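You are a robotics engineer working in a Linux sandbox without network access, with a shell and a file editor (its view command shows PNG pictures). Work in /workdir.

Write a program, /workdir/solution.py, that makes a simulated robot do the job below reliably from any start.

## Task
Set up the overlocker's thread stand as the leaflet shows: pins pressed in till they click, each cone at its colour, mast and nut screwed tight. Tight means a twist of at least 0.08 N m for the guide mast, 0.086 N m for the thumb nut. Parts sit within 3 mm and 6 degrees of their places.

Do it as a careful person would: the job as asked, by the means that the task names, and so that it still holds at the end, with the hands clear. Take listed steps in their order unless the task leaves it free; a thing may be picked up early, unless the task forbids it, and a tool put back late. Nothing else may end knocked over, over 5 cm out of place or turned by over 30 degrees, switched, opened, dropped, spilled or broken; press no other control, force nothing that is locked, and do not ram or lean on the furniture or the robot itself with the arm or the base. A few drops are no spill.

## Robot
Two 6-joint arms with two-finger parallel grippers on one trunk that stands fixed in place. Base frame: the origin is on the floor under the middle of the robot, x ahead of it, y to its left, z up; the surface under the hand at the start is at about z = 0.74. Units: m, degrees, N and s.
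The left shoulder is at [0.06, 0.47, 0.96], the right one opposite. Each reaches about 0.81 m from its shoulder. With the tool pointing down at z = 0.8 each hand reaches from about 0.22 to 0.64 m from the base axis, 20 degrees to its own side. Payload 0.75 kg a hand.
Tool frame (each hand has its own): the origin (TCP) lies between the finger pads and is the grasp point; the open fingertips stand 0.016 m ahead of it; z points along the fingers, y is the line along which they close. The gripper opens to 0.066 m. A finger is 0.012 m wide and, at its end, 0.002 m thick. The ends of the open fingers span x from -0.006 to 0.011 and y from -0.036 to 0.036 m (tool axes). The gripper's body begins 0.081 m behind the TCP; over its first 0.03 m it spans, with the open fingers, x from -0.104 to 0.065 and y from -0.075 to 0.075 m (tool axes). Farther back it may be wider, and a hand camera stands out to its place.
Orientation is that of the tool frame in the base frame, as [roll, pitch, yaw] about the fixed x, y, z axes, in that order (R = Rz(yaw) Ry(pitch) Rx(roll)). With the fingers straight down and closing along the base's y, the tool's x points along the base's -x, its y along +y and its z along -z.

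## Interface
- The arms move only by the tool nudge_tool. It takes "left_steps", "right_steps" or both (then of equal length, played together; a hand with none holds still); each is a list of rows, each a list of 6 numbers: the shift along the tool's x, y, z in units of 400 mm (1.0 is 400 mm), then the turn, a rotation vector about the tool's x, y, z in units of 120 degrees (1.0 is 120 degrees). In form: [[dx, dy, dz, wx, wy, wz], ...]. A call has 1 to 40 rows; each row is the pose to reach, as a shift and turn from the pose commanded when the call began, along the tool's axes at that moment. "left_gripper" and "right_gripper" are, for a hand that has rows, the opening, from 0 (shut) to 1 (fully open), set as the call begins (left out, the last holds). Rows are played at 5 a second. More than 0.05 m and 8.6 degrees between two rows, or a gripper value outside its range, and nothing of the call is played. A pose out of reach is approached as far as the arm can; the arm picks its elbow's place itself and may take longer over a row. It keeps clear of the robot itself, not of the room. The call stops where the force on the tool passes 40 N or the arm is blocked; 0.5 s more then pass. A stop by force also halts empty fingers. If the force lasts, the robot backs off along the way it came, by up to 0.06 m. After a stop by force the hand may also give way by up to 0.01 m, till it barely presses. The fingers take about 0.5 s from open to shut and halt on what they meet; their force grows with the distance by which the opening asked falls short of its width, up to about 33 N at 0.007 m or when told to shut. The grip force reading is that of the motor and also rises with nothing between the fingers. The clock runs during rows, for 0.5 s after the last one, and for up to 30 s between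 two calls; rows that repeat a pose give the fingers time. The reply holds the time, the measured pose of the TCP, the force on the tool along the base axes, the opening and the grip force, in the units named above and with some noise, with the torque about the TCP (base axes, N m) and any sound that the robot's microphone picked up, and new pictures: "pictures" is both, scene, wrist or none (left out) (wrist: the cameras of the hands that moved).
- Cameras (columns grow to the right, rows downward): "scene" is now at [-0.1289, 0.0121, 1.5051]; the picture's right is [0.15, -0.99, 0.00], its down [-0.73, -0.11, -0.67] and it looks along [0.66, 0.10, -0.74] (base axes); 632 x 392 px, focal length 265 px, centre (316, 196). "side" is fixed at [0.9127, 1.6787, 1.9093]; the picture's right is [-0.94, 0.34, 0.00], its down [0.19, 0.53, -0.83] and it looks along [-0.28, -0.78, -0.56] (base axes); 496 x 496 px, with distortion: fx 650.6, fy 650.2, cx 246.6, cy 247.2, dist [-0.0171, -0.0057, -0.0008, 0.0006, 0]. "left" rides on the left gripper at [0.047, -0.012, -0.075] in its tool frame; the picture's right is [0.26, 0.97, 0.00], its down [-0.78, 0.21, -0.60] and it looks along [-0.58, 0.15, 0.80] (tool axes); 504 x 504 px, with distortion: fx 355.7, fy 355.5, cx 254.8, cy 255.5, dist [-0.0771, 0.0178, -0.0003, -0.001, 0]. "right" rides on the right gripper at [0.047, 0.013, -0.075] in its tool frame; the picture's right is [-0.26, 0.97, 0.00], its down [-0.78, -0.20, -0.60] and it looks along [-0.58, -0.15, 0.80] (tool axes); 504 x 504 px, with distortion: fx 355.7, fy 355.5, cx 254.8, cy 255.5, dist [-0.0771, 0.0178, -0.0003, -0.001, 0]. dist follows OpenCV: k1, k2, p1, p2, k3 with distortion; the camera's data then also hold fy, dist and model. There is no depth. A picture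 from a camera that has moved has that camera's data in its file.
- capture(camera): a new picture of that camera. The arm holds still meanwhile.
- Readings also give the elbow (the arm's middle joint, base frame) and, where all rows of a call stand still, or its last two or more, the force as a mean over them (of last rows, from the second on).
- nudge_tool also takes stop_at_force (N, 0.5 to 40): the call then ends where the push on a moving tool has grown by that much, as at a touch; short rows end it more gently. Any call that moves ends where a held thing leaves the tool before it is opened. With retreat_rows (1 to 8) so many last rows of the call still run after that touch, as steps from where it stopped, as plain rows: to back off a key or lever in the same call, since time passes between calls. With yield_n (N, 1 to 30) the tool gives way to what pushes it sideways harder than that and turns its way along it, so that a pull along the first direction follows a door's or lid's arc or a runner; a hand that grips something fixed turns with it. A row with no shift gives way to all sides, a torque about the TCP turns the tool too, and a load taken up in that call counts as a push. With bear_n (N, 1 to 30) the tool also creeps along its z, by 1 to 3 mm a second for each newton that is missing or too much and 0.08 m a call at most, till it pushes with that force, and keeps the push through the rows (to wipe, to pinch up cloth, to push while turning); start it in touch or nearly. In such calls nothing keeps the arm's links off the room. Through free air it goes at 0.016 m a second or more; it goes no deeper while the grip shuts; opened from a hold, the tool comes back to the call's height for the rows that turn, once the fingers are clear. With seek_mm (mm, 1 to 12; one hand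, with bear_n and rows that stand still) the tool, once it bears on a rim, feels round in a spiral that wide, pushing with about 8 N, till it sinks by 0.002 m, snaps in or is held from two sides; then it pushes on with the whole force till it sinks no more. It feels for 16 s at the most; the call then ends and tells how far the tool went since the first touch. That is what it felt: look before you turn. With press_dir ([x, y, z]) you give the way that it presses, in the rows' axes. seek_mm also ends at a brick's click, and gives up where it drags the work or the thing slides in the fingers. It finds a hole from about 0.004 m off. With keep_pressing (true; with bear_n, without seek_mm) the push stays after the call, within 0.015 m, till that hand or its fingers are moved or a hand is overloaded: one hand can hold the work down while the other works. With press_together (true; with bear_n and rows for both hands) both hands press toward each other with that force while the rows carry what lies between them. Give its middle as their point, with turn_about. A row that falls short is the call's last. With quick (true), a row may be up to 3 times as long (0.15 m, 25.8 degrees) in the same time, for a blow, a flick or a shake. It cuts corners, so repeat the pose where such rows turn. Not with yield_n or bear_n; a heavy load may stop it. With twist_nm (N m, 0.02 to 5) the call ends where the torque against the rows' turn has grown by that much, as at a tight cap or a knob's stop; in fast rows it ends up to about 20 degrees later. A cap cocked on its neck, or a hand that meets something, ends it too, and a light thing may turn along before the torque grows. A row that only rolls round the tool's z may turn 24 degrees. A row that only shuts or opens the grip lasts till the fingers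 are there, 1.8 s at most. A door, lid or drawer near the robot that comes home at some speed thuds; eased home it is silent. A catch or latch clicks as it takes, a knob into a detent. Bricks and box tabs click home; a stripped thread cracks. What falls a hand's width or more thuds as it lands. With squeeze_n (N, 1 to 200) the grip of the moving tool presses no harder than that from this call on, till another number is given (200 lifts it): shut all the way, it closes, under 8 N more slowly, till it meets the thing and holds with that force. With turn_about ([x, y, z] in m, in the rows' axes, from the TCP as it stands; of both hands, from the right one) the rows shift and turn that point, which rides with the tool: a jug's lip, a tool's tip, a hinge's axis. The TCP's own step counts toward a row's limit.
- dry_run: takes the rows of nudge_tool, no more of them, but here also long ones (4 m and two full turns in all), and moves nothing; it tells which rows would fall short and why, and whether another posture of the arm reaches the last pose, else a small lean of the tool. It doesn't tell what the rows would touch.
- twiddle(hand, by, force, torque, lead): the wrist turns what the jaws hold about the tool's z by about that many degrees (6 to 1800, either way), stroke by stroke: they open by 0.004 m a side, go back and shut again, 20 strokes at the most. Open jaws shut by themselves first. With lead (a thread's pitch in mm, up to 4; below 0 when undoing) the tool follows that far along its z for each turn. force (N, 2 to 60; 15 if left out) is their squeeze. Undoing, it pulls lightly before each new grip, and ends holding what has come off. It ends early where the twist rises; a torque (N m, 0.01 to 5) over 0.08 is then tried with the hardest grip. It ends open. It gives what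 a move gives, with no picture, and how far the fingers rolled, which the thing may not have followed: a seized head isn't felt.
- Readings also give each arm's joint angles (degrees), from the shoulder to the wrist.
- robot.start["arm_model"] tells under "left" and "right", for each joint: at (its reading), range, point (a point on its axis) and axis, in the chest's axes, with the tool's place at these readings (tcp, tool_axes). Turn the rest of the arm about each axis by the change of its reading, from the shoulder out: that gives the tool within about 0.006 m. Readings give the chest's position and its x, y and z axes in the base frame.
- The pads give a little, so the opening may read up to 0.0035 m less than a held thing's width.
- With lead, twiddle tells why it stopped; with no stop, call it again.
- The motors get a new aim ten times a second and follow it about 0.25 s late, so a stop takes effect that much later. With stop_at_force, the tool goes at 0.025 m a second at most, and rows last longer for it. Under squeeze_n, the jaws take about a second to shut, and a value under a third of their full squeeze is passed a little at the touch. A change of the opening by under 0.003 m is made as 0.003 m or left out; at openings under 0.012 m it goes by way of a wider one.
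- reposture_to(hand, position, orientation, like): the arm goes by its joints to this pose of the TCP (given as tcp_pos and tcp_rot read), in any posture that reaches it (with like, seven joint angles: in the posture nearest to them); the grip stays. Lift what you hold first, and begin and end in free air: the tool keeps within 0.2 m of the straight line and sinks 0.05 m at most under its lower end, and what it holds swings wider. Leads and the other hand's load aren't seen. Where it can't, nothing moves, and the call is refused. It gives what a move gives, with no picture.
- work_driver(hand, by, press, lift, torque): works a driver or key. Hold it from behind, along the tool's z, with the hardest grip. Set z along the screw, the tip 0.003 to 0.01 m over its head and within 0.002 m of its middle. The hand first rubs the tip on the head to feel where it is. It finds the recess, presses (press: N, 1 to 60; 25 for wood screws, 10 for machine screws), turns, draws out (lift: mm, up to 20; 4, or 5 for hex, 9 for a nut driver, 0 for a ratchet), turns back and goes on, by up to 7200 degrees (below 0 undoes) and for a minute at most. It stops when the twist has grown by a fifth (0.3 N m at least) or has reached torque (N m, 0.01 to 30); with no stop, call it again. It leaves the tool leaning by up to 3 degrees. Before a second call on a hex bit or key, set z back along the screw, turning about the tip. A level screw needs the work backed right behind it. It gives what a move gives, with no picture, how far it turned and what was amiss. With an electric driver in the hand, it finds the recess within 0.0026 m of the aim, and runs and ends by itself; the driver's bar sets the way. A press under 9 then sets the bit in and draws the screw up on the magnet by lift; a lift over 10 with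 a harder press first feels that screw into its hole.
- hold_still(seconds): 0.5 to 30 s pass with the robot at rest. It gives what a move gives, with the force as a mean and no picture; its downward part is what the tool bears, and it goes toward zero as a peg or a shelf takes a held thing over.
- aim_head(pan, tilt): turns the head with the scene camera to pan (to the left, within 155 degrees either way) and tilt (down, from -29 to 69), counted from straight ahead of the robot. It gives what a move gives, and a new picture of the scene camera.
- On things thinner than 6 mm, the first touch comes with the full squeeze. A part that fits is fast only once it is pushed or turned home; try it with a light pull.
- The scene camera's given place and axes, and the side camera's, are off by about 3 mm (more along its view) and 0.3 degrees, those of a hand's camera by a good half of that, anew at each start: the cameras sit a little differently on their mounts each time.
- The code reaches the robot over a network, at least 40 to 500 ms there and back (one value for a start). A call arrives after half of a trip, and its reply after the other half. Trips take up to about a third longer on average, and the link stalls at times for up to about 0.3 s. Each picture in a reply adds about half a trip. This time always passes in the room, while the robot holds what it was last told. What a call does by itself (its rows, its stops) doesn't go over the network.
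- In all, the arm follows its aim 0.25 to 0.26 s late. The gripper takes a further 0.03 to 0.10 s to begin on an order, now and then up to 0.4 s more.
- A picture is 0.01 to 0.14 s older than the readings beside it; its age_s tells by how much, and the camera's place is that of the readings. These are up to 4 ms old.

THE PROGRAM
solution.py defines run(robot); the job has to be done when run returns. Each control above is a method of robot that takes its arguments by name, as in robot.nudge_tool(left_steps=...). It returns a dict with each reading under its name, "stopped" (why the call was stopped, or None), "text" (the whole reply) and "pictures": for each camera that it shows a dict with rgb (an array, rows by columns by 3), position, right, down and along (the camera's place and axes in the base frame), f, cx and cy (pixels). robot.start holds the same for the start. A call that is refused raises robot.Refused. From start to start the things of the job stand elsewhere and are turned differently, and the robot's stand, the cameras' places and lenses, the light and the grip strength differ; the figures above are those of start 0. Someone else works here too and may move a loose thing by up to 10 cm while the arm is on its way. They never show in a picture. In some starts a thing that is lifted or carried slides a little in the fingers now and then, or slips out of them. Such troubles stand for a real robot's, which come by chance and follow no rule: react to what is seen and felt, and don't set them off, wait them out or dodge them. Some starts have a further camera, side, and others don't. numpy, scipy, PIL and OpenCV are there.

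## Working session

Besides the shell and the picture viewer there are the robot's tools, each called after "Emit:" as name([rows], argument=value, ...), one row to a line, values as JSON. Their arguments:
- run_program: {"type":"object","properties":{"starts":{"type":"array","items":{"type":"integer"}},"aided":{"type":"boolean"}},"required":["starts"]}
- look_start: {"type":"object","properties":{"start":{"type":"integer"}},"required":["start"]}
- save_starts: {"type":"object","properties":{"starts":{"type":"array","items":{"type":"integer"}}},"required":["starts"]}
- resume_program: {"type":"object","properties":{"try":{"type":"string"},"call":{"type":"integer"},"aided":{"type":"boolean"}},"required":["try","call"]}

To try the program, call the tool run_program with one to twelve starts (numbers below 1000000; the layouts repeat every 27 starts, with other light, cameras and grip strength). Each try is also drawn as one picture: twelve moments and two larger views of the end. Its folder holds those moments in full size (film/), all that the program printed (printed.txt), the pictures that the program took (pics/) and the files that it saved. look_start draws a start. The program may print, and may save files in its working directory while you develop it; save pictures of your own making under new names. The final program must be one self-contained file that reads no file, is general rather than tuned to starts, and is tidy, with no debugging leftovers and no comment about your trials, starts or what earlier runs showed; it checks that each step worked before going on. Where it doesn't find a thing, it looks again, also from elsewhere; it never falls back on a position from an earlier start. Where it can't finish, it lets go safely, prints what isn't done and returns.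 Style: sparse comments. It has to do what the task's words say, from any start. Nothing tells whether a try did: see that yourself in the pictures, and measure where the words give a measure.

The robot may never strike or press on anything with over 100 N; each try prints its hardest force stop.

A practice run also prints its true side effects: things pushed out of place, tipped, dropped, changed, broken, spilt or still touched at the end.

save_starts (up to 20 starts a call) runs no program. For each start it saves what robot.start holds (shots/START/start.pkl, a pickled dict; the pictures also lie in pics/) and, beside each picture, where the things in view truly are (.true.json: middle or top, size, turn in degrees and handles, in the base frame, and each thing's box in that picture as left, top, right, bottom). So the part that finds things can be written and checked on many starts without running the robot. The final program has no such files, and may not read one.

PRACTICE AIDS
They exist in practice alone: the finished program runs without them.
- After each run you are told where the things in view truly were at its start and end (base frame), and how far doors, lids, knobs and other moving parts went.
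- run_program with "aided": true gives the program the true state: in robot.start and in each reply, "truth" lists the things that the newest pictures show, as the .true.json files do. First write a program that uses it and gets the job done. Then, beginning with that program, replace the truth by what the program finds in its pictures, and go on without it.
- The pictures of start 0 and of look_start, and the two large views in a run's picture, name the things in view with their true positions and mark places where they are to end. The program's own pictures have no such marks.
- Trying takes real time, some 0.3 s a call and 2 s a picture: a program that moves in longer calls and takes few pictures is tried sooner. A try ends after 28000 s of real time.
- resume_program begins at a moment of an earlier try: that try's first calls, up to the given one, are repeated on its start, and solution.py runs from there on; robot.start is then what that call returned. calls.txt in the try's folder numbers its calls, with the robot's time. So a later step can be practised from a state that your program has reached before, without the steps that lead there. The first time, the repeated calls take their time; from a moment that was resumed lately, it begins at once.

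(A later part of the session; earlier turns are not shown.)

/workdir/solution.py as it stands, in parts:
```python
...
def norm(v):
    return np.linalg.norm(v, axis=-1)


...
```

Emit:
run_program(starts=[100,101,102,103,104,105,106,107], aided=false)

```text
start 100: the program ran to its end; ended at 3447 s after 1300 calls; force stops 0; side effects: none; picture: runs/062_start100/film.png
truly, at the start (base frame, m): stand base middle [0.597, -0.082, 0.756], turned 94.0 degrees; cone holder middle [0.29, 0.076, 0.757], turned 74.0 degrees; overlock cone middle [0.592, -0.507, 0.792], turned 164.0 degrees; cone holder middle [0.408, -0.023, 0.757], turned -96.0 degrees; overlock cone middle [0.441, -0.261, 0.792], turned 38.0 degrees; cone holder middle [0.377, -0.116, 0.757], turned -87.0 degrees; overlock cone middle [0.42, -0.449, 0.792], turned -87.0 degrees; cone holder middle [0.473, -0.128, 0.757], turned 70.0 degrees; overlock cone middle [0.576, -0.351, 0.792], turned -124.0 degrees; thread guide middle [0.383, 0.293, 0.756], turned -57.0 degrees; spool pin middle [0.571, 0.325, 0.791], turned -76.0 degrees; spool pin middle [0.581, 0.286, 0.791], turned -76.0 degrees; spool pin middle [0.591, 0.247, 0.791], turned -76.0 degrees; spool pin middle [0.601, 0.209, 0.791], turned -76.0 degrees; guide mast middle [0.613, 0.162, 0.858], turned -76.0 degrees; thumb nut middle [0.427, -0.335, 0.75], turned 14.0 degrees
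truly, at the end (base frame, m): stand base middle [0.355, 0.007, 0.756], turned 71.0 degrees; cone holder middle [0.381, 0.036, 0.775], turned -34.0 degrees; overlock cone middle [0.335, -0.099, 0.814], turned -137.0 degrees; cone holder middle [0.406, 0.104, 0.775], turned -26.0 degrees; overlock cone middle [0.359, -0.032, 0.814], turned 40.0 degrees; cone holder middle [0.334, -0.099, 0.775], turned -64.0 degrees; overlock cone middle [0.382, 0.037, 0.814], turned -88.0 degrees; cone holder middle [0.358, -0.032, 0.775], turned -145.0 degrees; overlock cone middle [0.406, 0.104, 0.814], turned 44.0 degrees; thread guide middle [0.34, 0.013, 0.964], turned 72.0 degrees; spool pin middle [0.358, -0.032, 0.789], turned -114.0 degrees; spool pin middle [0.334, -0.1, 0.789], turned 3.0 degrees; spool pin middle [0.382, 0.036, 0.789], turned -144.0 degrees; spool pin middle [0.406, 0.104, 0.789], turned -116.0 degrees; guide mast middle [0.315, 0.021, 0.87], turned -126.0 degrees; thumb nut middle [0.315, 0.021, 0.98], turned -136.0 degrees
Trying to put holder 1 of 4 in its place: the holder has swung in the fingers.
Trying to put holder 1 of 4 in its place: the holder has swung in the fingers.

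start 101: the program ran to its end; ended at 2662 s after 1034 calls; force stops 0; side effects: none; picture: runs/062_start101/film.png
truly, at the start (base frame, m): stand base middle [0.441, 0.149, 0.756], turned 170.0 degrees; cone holder middle [0.378, -0.043, 0.757], turned 78.0 degrees; overlock cone middle [0.468, -0.247, 0.792], turned -65.0 degrees; cone holder middle [0.274, -0.027, 0.757], turned 142.0 degrees; overlock cone middle [0.451, -0.143, 0.792], turned -101.0 degrees; cone holder middle [0.562, -0.024, 0.757], turned 16.0 degrees; overlock cone middle [0.357, -0.264, 0.792], turned 129.0 degrees; cone holder middle [0.371, -0.136, 0.757], turned -177.0 degrees; overlock cone middle [0.572, -0.133, 0.792], turned 16.0 degrees; thread guide middle [0.316, 0.492, 0.748], turned 45.0 degrees; spool pin middle [0.616, 0.477, 0.791], turned -114.0 degrees; spool pin middle [0.6, 0.441, 0.791], turned -114.0 degrees; spool pin middle [0.583, 0.404, 0.791], turned -114.0 degrees; spool pin middle [0.567, 0.368, 0.791], turned -114.0 degrees; guide mast middle [0.547, 0.324, 0.858], turned -114.0 degrees; thumb nut middle [0.296, -0.106, 0.75], turned -125.0 degrees
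truly, at the end (base frame, m): stand base middle [0.421, 0.17, 0.756], turned 165.0 degrees; cone holder middle [0.46, 0.176, 0.775], turned 51.0 degrees; overlock cone middle [0.53, 0.159, 0.814], turned -9.0 degrees; cone holder middle [0.391, 0.195, 0.775], turned 91.0 degrees; overlock cone middle [0.461, 0.177, 0.814], turned 148.0 degrees; cone holder middle [0.529, 0.158, 0.775], turned 112.0 degrees; overlock cone middle [0.391, 0.194, 0.814], turned -156.0 degrees; cone holder middle [0.321, 0.214, 0.775], turned -47.0 degrees; overlock cone middle [0.321, 0.213, 0.814], turned 86.0 degrees; thread guide middle [0.418, 0.155, 0.964], turned 165.0 degrees; spool pin middle [0.391, 0.195, 0.789], turned -113.0 degrees; spool pin middle [0.321, 0.214, 0.789], turned 109.0 degrees; spool pin middle [0.46, 0.176, 0.789], turned -166.0 degrees; spool pin middle [0.53, 0.158, 0.789], turned -140.0 degrees; guide mast middle [0.41, 0.13, 0.87], turned -141.0 degrees; thumb nut middle [0.41, 0.13, 0.98], turned -127.0 degrees

start 102: the program ran to its end; ended at 2215 s after 974 calls; force stops 0; side effects: none; picture: runs/062_start102/film.png
truly, at the start (base frame, m): stand base middle [0.428, -0.06, 0.756], turned -90.0 degrees; cone holder middle [0.293, -0.035, 0.757], turned 84.0 degrees; overlock cone middle [0.499, -0.456, 0.792], turned -91.0 degrees; cone holder middle [0.548, 0.053, 0.757], turned 38.0 degrees; overlock cone middle [0.351, -0.266, 0.792], turned 150.0 degrees; cone holder middle [0.55, -0.073, 0.757], turned -105.0 degrees; overlock cone middle [0.478, -0.353, 0.792], turned 136.0 degrees; cone holder middle [0.595, -0.185, 0.757], turned -161.0 degrees; overlock cone middle [0.634, -0.363, 0.792], turned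 103.0 degrees; thread guide middle [0.329, 0.298, 0.756], turned -51.0 degrees; spool pin middle [0.504, 0.329, 0.791], turned -66.0 degrees; spool pin middle [0.52, 0.292, 0.791], turned -66.0 degrees; spool pin middle [0.536, 0.255, 0.791], turned -66.0 degrees; spool pin middle [0.553, 0.219, 0.791], turned -66.0 degrees; guide mast middle [0.572, 0.175, 0.858], turned -66.0 degrees; thumb nut middle [0.242, -0.261, 0.75], turned 12.0 degrees
truly, at the end (base frame, m): stand base middle [0.275, -0.04, 0.756], turned -84.0 degrees; overlock cone middle [0.248, 0.067, 0.814], turned -33.0 degrees; cone holder middle [0.248, 0.066, 0.775], turned -83.0 degrees; overlock cone middle [0.255, -0.005, 0.814], turned -139.0 degrees; cone holder middle [0.27, -0.149, 0.775], turned 39.0 degrees; overlock cone middle [0.262, -0.077, 0.814], turned -143.0 degrees; cone holder middle [0.262, -0.077, 0.775], turned 162.0 degrees; overlock cone middle [0.27, -0.148, 0.814], turned 151.0 degrees; thread guide middle [0.291, -0.038, 0.964], turned -84.0 degrees; spool pin middle [0.27, -0.149, 0.789], turned 21.0 degrees; spool pin middle [0.263, -0.077, 0.789], turned -54.0 degrees; spool pin middle [0.249, 0.066, 0.789], turned -123.0 degrees; spool pin middle [0.256, -0.005, 0.789], turned -121.0 degrees; guide mast middle [0.317, -0.035, 0.87], turned -101.0 degrees; thumb nut middle [0.317, -0.035, 0.98], turned -127.0 degrees; guide rest middle [0.379, 0.255, 0.746], turned -90.0 degrees

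start 103: the program ran to its end; ended at 2311 s after 1036 calls; force stops 0; side effects: none; picture: runs/062_start103/film.png
truly, at the start (base frame, m): stand base middle [0.365, 0.005, 0.756], turned -88.0 degrees; cone holder middle [0.556, 0.221, 0.757], turned -99.0 degrees; overlock cone middle [0.494, -0.342, 0.792], turned -118.0 degrees; cone holder middle [0.563, -0.005, 0.757], turned -84.0 degrees; overlock cone middle [0.377, -0.247, 0.792], turned 140.0 degrees; cone holder middle [0.55, 0.112, 0.757], turned 162.0 degrees; overlock cone middle [0.364, -0.383, 0.792], turned 111.0 degrees; cone holder middle [0.244, -0.283, 0.757], turned 168.0 degrees; overlock cone middle [0.475, -0.212, 0.792], turned 20.0 degrees; thread guide middle [0.289, 0.314, 0.754], turned 79.0 degrees; spool pin middle [0.45, 0.428, 0.791], turned -90.0 degrees; spool pin middle [0.45, 0.388, 0.791], turned -90.0 degrees; spool pin middle [0.45, 0.348, 0.791], turned -90.0 degrees; spool pin middle [0.45, 0.308, 0.791], turned -90.0 degrees; guide mast middle [0.45, 0.26, 0.858], turned -90.0 degrees; thumb nut middle [0.224, -0.192, 0.75], turned 148.0 degrees
truly, at the end (base frame, m): stand base middle [0.281, -0.034, 0.756], turned -110.0 degrees; cone holder middle [0.278, 0.005, 0.775], turned -77.0 degrees; overlock cone middle [0.301, 0.073, 0.814], turned -36.0 degrees; cone holder middle [0.229, -0.131, 0.775], turned 23.0 degrees; overlock cone middle [0.278, 0.006, 0.814], turned 150.0 degrees; cone holder middle [0.302, 0.072, 0.775], turned 136.0 degrees; overlock cone middle [0.253, -0.061, 0.814], turned -165.0 degrees; cone holder middle [0.254, -0.062, 0.775], turned -23.0 degrees; overlock cone middle [0.229, -0.129, 0.814],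 turned 59.0 degrees; thread guide middle [0.296, -0.039, 0.964], turned -111.0 degrees; spool pin middle [0.229, -0.13, 0.789], turned 154.0 degrees; spool pin middle [0.302, 0.073, 0.789], turned -126.0 degrees; spool pin middle [0.253, -0.063, 0.789], turned -171.0 degrees; spool pin middle [0.278, 0.005, 0.789], turned 137.0 degrees; guide mast middle [0.32, -0.048, 0.87], turned -7.0 degrees; thumb nut middle [0.32, -0.048, 0.98], turned -55.0 degrees

start 104: the program ran to its end; ended at 2749 s after 1159 calls; force stops 0; side effects: none; picture: runs/062_start104/film.png
truly, at the start (base frame, m): stand base middle [0.553, -0.05, 0.756], turned 89.0 degrees; cone holder middle [0.309, 0.182, 0.757], turned 142.0 degrees; overlock cone middle [0.608, -0.448, 0.792], turned 161.0 degrees; cone holder middle [0.346, 0.013, 0.757], turned 19.0 degrees; overlock cone middle [0.42, -0.332, 0.792], turned -109.0 degrees; cone holder middle [0.302, -0.345, 0.757], turned -99.0 degrees; overlock cone middle [0.506, -0.44, 0.792], turned -31.0 degrees; cone holder middle [0.398, -0.143, 0.757], turned -62.0 degrees; overlock cone middle [0.553, -0.336, 0.792], turned -21.0 degrees; thread guide middle [0.442, 0.266, 0.753], turned 89.0 degrees; spool pin middle [0.635, 0.345, 0.791], turned -85.0 degrees; spool pin middle [0.638, 0.305, 0.791], turned -85.0 degrees; spool pin middle [0.642, 0.265, 0.791], turned -85.0 degrees; spool pin middle [0.645, 0.225, 0.791], turned -85.0 degrees; guide mast middle [0.649, 0.177, 0.858], turned -85.0 degrees; thumb nut middle [0.31, -0.231, 0.75], turned 109.0 degrees
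truly, at the end (base frame, m): stand base middle [0.346, 0.012, 0.756], turned 72.0 degrees; cone holder middle [0.394, 0.11, 0.775], turned 144.0 degrees; overlock cone middle [0.329, -0.095, 0.814], turned -138.0 degrees; cone holder middle [0.372, 0.042, 0.775], turned -150.0 degrees; overlock cone middle [0.35, -0.026, 0.814], turned -165.0 degrees; cone holder middle [0.329, -0.095, 0.775], turned 175.0 degrees; overlock cone middle [0.371, 0.042, 0.814], turned -25.0 degrees; cone holder middle [0.35, -0.027, 0.775], turned 58.0 degrees; overlock cone middle [0.394, 0.109, 0.814], turned 153.0 degrees; thread guide middle [0.331, 0.017, 0.964], turned 72.0 degrees; spool pin middle [0.372, 0.042, 0.789], turned -170.0 degrees; spool pin middle [0.394, 0.11, 0.79], turned -99.0 degrees; spool pin middle [0.329, -0.096, 0.789], turned -94.0 degrees; spool pin middle [0.35, -0.027, 0.789], turned 120.0 degrees; guide mast middle [0.306, 0.025, 0.87], turned 95.0 degrees; thumb nut middle [0.306, 0.025, 0.98], turned -82.0 degrees
Trying to put mast 1 of 1 in its place: the mast has slipped out of the fingers.

start 105: the program ran to its end; ended at 2597 s after 1076 calls; force stops 0; side effects: none; picture: runs/062_start105/film.png
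truly, at the start (base frame, m): stand base middle [0.49, 0.103, 0.756], turned -93.0 degrees; cone holder middle [0.65, 0.036, 0.757], turned -62.0 degrees; overlock cone middle [0.679, -0.223, 0.792], turned -53.0 degrees; cone holder middle [0.356, 0.088, 0.757], turned -172.0 degrees; overlock cone middle [0.406, -0.14, 0.792], turned -16.0 degrees; cone holder middle [0.367, 0.2, 0.757], turned -103.0 degrees; overlock cone middle [0.462, -0.286, 0.792], turned 5.0 degrees; cone holder middle [0.559, -0.326, 0.757], turned 80.0 degrees; overlock cone middle [0.634, -0.094, 0.792], turned 120.0 degrees; thread guide middle [0.47, 0.454, 0.758], turned -74.0 degrees; spool pin middle [0.652, 0.447, 0.791], turned -97.0 degrees; spool pin middle [0.647, 0.407, 0.791], turned -97.0 degrees; spool pin middle [0.642, 0.368, 0.791], turned -97.0 degrees; spool pin middle [0.637, 0.328, 0.791], turned -97.0 degrees; guide mast middle [0.631, 0.28, 0.858], turned -97.0 degrees; thumb nut middle [0.367, -0.232, 0.75], turned -125.0 degrees
truly, at the end (base frame, m): stand base middle [0.395, 0.163, 0.756], turned -97.0 degrees; cone holder middle [0.366, 0.057, 0.775], turned 9.0 degrees; overlock cone middle [0.392, 0.271, 0.814], turned -113.0 degrees; cone holder middle [0.384, 0.2, 0.775], turned -97.0 degrees; overlock cone middle [0.385, 0.2, 0.814], turned 87.0 degrees; cone holder middle [0.375, 0.129, 0.775], turned -62.0 degrees; overlock cone middle [0.375, 0.13, 0.814], turned 172.0 degrees; cone holder middle [0.391, 0.271, 0.775], turned 33.0 degrees; overlock cone middle [0.366, 0.058, 0.814], turned 72.0 degrees; thread guide middle [0.411, 0.161, 0.964], turned -98.0 degrees; spool pin middle [0.383, 0.2, 0.789], turned 147.0 degrees; spool pin middle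 [0.392, 0.272, 0.79], turned 152.0 degrees; spool pin middle [0.375, 0.129, 0.789], turned -116.0 degrees; spool pin middle [0.366, 0.057, 0.789], turned -136.0 degrees; guide mast middle [0.437, 0.158, 0.87], turned -135.0 degrees; thumb nut middle [0.437, 0.158, 0.98], turned -63.0 degrees
Trying to bring the base into reach: the base is not where it was.
Trying to put cone 4 of 4 in its place: the place of the blue cone is not where it was.

start 106: the program ran to its end; ended at 2237 s after 900 calls; force stops 0; side effects: none; picture: runs/062_start106/film.png
truly, at the start (base frame, m): stand base middle [0.37, 0.131, 0.756], turned -92.0 degrees; cone holder middle [0.216, 0.343, 0.757], turned 134.0 degrees; overlock cone middle [0.471, -0.226, 0.792], turned -124.0 degrees; cone holder middle [0.514, 0.205, 0.757], turned 18.0 degrees; overlock cone middle [0.425, -0.119, 0.792], turned -96.0 degrees; cone holder middle [0.236, 0.143, 0.757], turned 143.0 degrees; overlock cone middle [0.335, -0.295, 0.792], turned -170.0 degrees; cone holder middle [0.251, -0.028, 0.757], turned -85.0 degrees; overlock cone middle [0.55, -0.108, 0.792], turned 133.0 degrees; thread guide middle [0.343, 0.437, 0.758], turned -87.0 degrees; spool pin middle [0.522, 0.546, 0.791], turned -100.0 degrees; spool pin middle [0.515, 0.506, 0.791], turned -100.0 degrees; spool pin middle [0.508, 0.467, 0.791], turned -100.0 degrees; spool pin middle [0.502, 0.427, 0.791], turned -100.0 degrees; guide mast middle [0.494, 0.38, 0.858], turned -100.0 degrees; thumb nut middle [0.252, -0.131, 0.75], turned 57.0 degrees
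truly, at the end (base frame, m): stand base middle [0.37, 0.131, 0.756], turned -92.0 degrees; cone holder middle [0.35, 0.024, 0.775], turned -54.0 degrees; overlock cone middle [0.358, 0.239, 0.814], turned -59.0 degrees; cone holder middle [0.355, 0.168, 0.775], turned 69.0 degrees; overlock cone middle [0.356, 0.168, 0.814], turned 28.0 degrees; cone holder middle [0.357, 0.239, 0.775], turned -68.0 degrees; overlock cone middle [0.353, 0.096, 0.814], turned -11.0 degrees; cone holder middle [0.352, 0.096, 0.775], turned 3.0 degrees; overlock cone middle [0.351, 0.025, 0.814], turned 161.0 degrees; thread guide middle [0.385, 0.129, 0.964], turned -89.0 degrees; spool pin middle [0.355, 0.167, 0.79], turned 172.0 degrees; spool pin middle [0.353, 0.095, 0.789], turned -162.0 degrees; spool pin middle [0.357, 0.239, 0.789], turned -137.0 degrees; spool pin middle [0.35, 0.023, 0.789], turned -124.0 degrees; guide mast middle [0.412, 0.129, 0.87], turned 87.0 degrees; thumb nut middle [0.412, 0.129, 0.98], turned 146.0 degrees

start 107: the program ran to its end; ended at 2356 s after 961 calls; force stops 0; side effects: none; picture: runs/062_start107/film.png
truly, at the start (base frame, m): stand base middle [0.491, 0.017, 0.756], turned -15.0 degrees; cone holder middle [0.317, 0.261, 0.757], turned -169.0 degrees; overlock cone middle [0.592, -0.349, 0.792], turned 66.0 degrees; cone holder middle [0.266, 0.028, 0.757], turned 33.0 degrees; overlock cone middle [0.348, -0.257, 0.792], turned -71.0 degrees; cone holder middle [0.273, -0.123, 0.757], turned 81.0 degrees; overlock cone middle [0.416, -0.381, 0.792], turned 15.0 degrees; cone holder middle [0.465, -0.166, 0.757], turned 88.0 degrees; overlock cone middle [0.577, -0.15, 0.792], turned -102.0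 degrees; thread guide middle [0.443, 0.319, 0.758], turned -81.0 degrees; spool pin middle [0.564, 0.363, 0.791], turned -76.0 degrees; spool pin middle [0.573, 0.324, 0.791], turned -76.0 degrees; spool pin middle [0.583, 0.285, 0.791], turned -76.0 degrees; spool pin middle [0.592, 0.246, 0.791], turned -76.0 degrees; guide mast middle [0.604, 0.2, 0.858], turned -76.0 degrees; thumb nut middle [0.255, -0.258, 0.75], turned -168.0 degrees
truly, at the end (base frame, m): stand base middle [0.416, 0.094, 0.756], turned 0.0 degrees; cone holder middle [0.38, 0.078, 0.775], turned 35.0 degrees; overlock cone middle [0.308, 0.079, 0.814], turned 112.0 degrees; cone holder middle [0.524, 0.076, 0.775], turned -32.0 degrees; overlock cone middle [0.38, 0.078, 0.814], turned -180.0 degrees; cone holder middle [0.452, 0.077, 0.775], turned -40.0 degrees; overlock cone middle [0.453, 0.077, 0.814], turned -108.0 degrees; cone holder middle [0.308, 0.078, 0.775], turned 61.0 degrees; overlock cone middle [0.523, 0.076, 0.814], turned -124.0 degrees; thread guide middle [0.416, 0.109, 0.964], turned 0.0 degrees; spool pin middle [0.308, 0.078, 0.79], turned -94.0 degrees; spool pin middle [0.38, 0.078, 0.789], turned -83.0 degrees; spool pin middle [0.452, 0.077, 0.79], turned -51.0 degrees; spool pin middle [0.524, 0.077, 0.79], turned -172.0 degrees; guide mast middle [0.417, 0.136, 0.87], turned -75.0 degrees; thumb nut middle [0.417, 0.136, 0.98], turned 114.0 degrees
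```

```bash
cd /workdir && cmp solution.py bak/final_061.py && echo same; ls runs/062_start100 runs/062_start100/film; cat > tools/endcheck.py <<'E'
"""end places (as told after a run) against the seats; base pose fitted to the told base, pins and mast"""
import numpy as np, sys
from scipy.optimize import least_squares
H=np.array([[x,-16.] for x in(-108,-36,36,108)]); S=np.array([0,42.])
def check(n,base,yaw,pins,holders,cones,guide,gyaw,mast):
    def loc(v,p):
        c,s=np.cos(v[2]),np.sin(v[2]); return (np.array(p,float).reshape(-1,2)-v[:2])@np.array([[c,-s],[s,c]])
    def off(v,p): q=loc(v,p); return np.array([min(x-H,key=np.linalg.norm) for x in q])
    v=least_squares(lambda v:np.r_[v[:2]-base,(v[2]-np.radians(yaw))*57,off(v,pins).ravel(),(loc(v,mast)-S).ravel()],np.r_[base,np.radians(yaw)]).x
    m=lambda a:np.linalg.norm(a,axis=1).max()
    print(n,'max mm: pin %.1f holder %.1f cone %.1f mast %.1f guide %.1f; guide turn %.1f deg'%(m(off(v,pins)),m(off(v,holders)),m(off(v,cones)),m(loc(v,mast)-S),m(loc(v,guide)-[0,15]),(gyaw-np.degrees(v[2])+180)%360-180))
E
cat > /tmp/e62.py <<'E'
import sys; sys.path.insert(0,'/workdir/tools')
from endcheck import check
check(100,[355,7],71,[358,-32,334,-100,382,36,406,104],[381,36,406,104,334,-99,358,-32],[335,-99,359,-32,382,37,406,104],[340,13],72,[315,21])
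check(101,[421,170],165,[391,195,321,214,460,176,530,158],[460,176,391,195,529,158,321,214],[530,159,461,177,391,194,321,213],[418,155],165,[410,130])
check(102,[275,-40],-84,[270,-149,263,-77,249,66,256,-5],[248,66,270,-149,262,-77],[248,67,255,-5,262,-77,270,-148],[291,-38],-84,[317,-35])
check(103,[281,-34],-110,[229,-130,302,73,253,-63,278,5],[278,5,229,-131,302,72,254,-62],[301,73,278,6,253,-61,229,-129],[296,-39],-111,[320,-48])
check(104,[346,12],72,[372,42,394,110,329,-96,350,-27],[394,110,372,42,329,-95,350,-27],[329,-95,350,-26,371,42,394,109],[331,17],72,[306,25])
check(105,[395,163],-97,[383,200,392,272,375,129,366,57],[366,57,384,200,375,129,391,271],[392,271,385,200,375,130,366,58],[411,161],-98,[437,158])
check(106,[370,131],-92,[355,167,353,95,357,239,350,23],[350,24,355,168,357,239,352,96],[358,239,356,168,353,96,351,25],[385,129],-89,[412,129])
check(107,[416,94],0,[308,78,380,78,452,77,524,77],[380,78,524,76,452,77,308,78],[308,79,380,78,453,77,523,76],[416,109],0,[417,136])
E
python3 /tmp/e62.py; for s in 100 101 102 103 104 105 106 107; do echo "$s: $(cat runs/062_start$s/printed.txt | tr '\n' ' ' | cut -c1-200)"; done; head -3 runs/062_start102/calls.txt | cut -c1-200; tail -3 runs/062_start102/calls.txt | cut -c1-200
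```

```text
same
runs/062_start100:
calls.txt
film
film.png
pics
printed.txt
solution.py

runs/062_start100/film:
00_0s.png
01_57s.png
02_178s.png
03_287s.png
04_554s.png
05_862s.png
06_1186s.png
07_1466s.png
08_2017s.png
09_2481s.png
10_3224s.png
11_3447s.png
100 max mm: pin 0.3 holder 1.0 cone 1.3 mast 0.3 guide 1.1; guide turn 1.4 deg
101 max mm: pin 0.5 holder 0.7 cone 1.4 mast 0.4 guide 1.1; guide turn 0.1 deg
102 max mm: pin 0.4 holder 1.0 cone 1.0 mast 0.5 guide 0.8; guide turn 0.3 deg
103 max mm: pin 0.6 holder 1.0 cone 1.6 mast 0.3 guide 1.3; guide turn -1.2 deg
104 max mm: pin 0.5 holder 0.8 cone 1.2 mast 0.2 guide 0.8; guide turn -0.4 deg
105 max mm: pin 0.5 holder 1.3 cone 1.7 mast 0.4 guide 1.1; guide turn -1.2 deg
106 max mm: pin 0.4 holder 1.1 cone 2.0 mast 0.3 guide 1.1; guide turn 2.9 deg
107 max mm: pin 0.5 holder 1.0 cone 1.5 mast 0.7 guide 0.4; guide turn 0.3 deg
100: Trying to put holder 1 of 4 in its place: the holder has swung in the fingers. Trying to put holder 1 of 4 in its place: the holder has swung in the fingers. 
101: 
102: 
103: 
104: Trying to put mast 1 of 1 in its place: the mast has slipped out of the fingers. 
105: Trying to bring the base into reach: the base is not where it was. Trying to put cone 4 of 4 in its place: the place of the blue cone is not where it was. 
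106: 
107: 
1 2.6 s reposture_to
2 5.3 s reposture_to
3 6.1 s nudge_tool
972 2212.3 s nudge_tool
973 2213.7 s nudge_tool
974 2214.7 s nudge_tool
```

View /workdir/runs/062_start102/film.png

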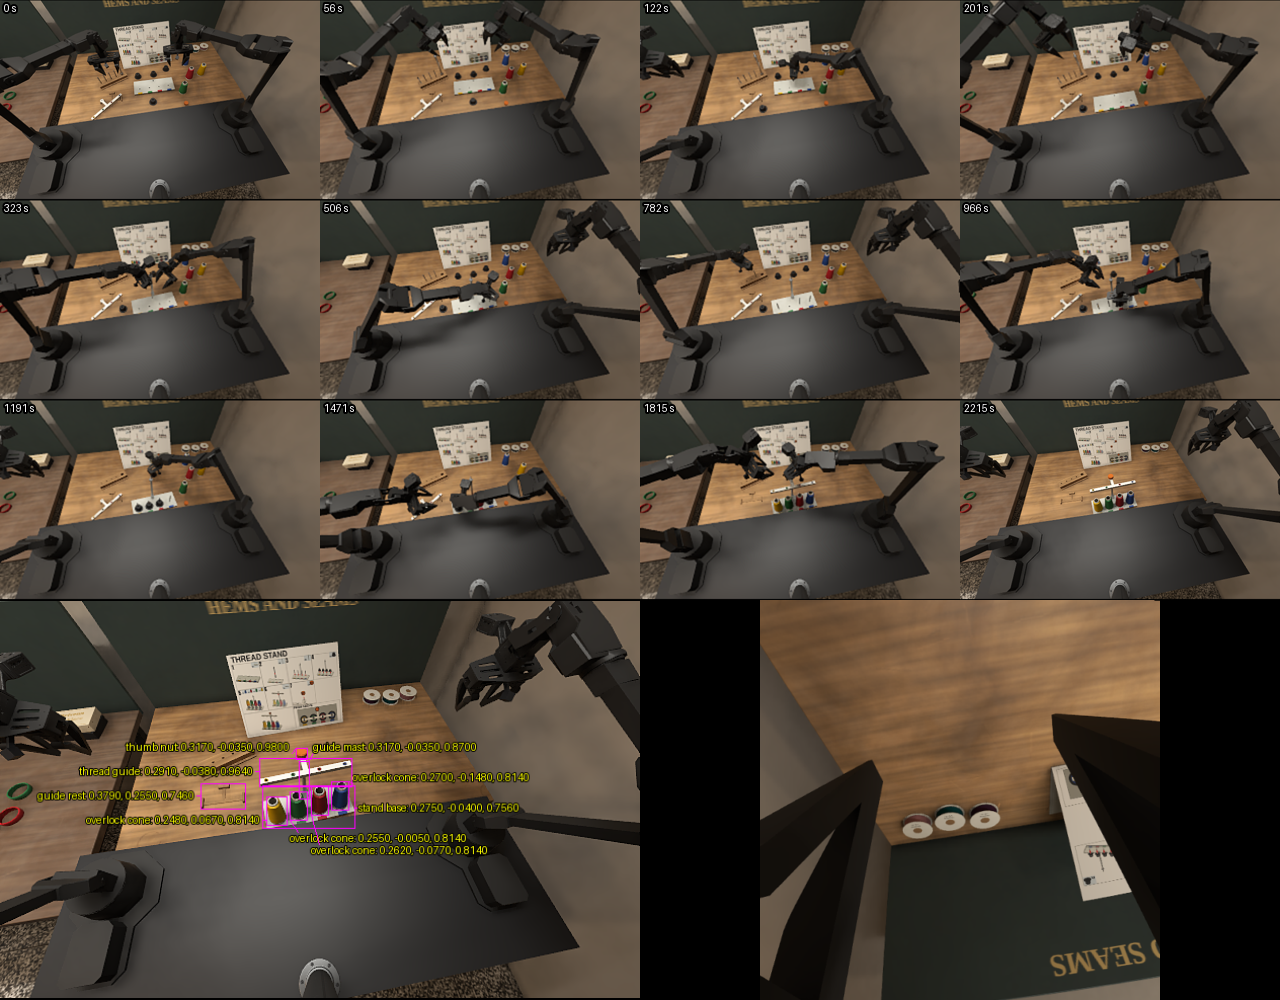

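```bash
cd /workdir && cat > tools/endpics.py <<'E'
"""endpics.py run : crop round the stand in the last film frame, and the program's last wrist picture"""
import sys,glob,cv2,numpy as np,os
tiles=[]
for d in sorted(glob.glob('/workdir/runs/%s_*'%sys.argv[1])):
    f=cv2.imread(d+'/film.png')[600:,:640]
    m=(f[...,0]>235)&(f[...,2]>235)&(f[...,1]<40); y,x=np.nonzero(m)
    a=cv2.imread(sorted(glob.glob(d+'/film/*.png'))[-1]); k=a.shape[1]/640
    cx,cy=int(np.median(x)*k),int(np.median(y)*k); r=int(70*k)
    a=cv2.copyMakeBorder(a,r,r,r,r,cv2.BORDER_CONSTANT)[cy:cy+2*r,cx:cx+2*r]
    a=cv2.resize(a,(320,320),interpolation=cv2.INTER_CUBIC)
    p=sorted(glob.glob(d+'/pics/*.png'),key=lambda s:int(os.path.basename(s).split('_')[0]))[-1]
    b=cv2.resize(cv2.imread(p),(320,320),interpolation=cv2.INTER_AREA)[::-1,::-1]
    t=np.ascontiguousarray(np.hstack([a,b])); cv2.putText(t,d.split('start')[-1],(5,22),0,0.8,(0,255,255),2); tiles.append(t)
if len(tiles)%2: tiles.append(tiles[0]*0)
cv2.imwrite('/workdir/v/end_%s.png'%sys.argv[1],np.vstack([np.hstack(tiles[i:i+2]) for i in range(0,len(tiles),2)]))
E
python3 tools/endpics.py 062
```

```text
(no output)
```

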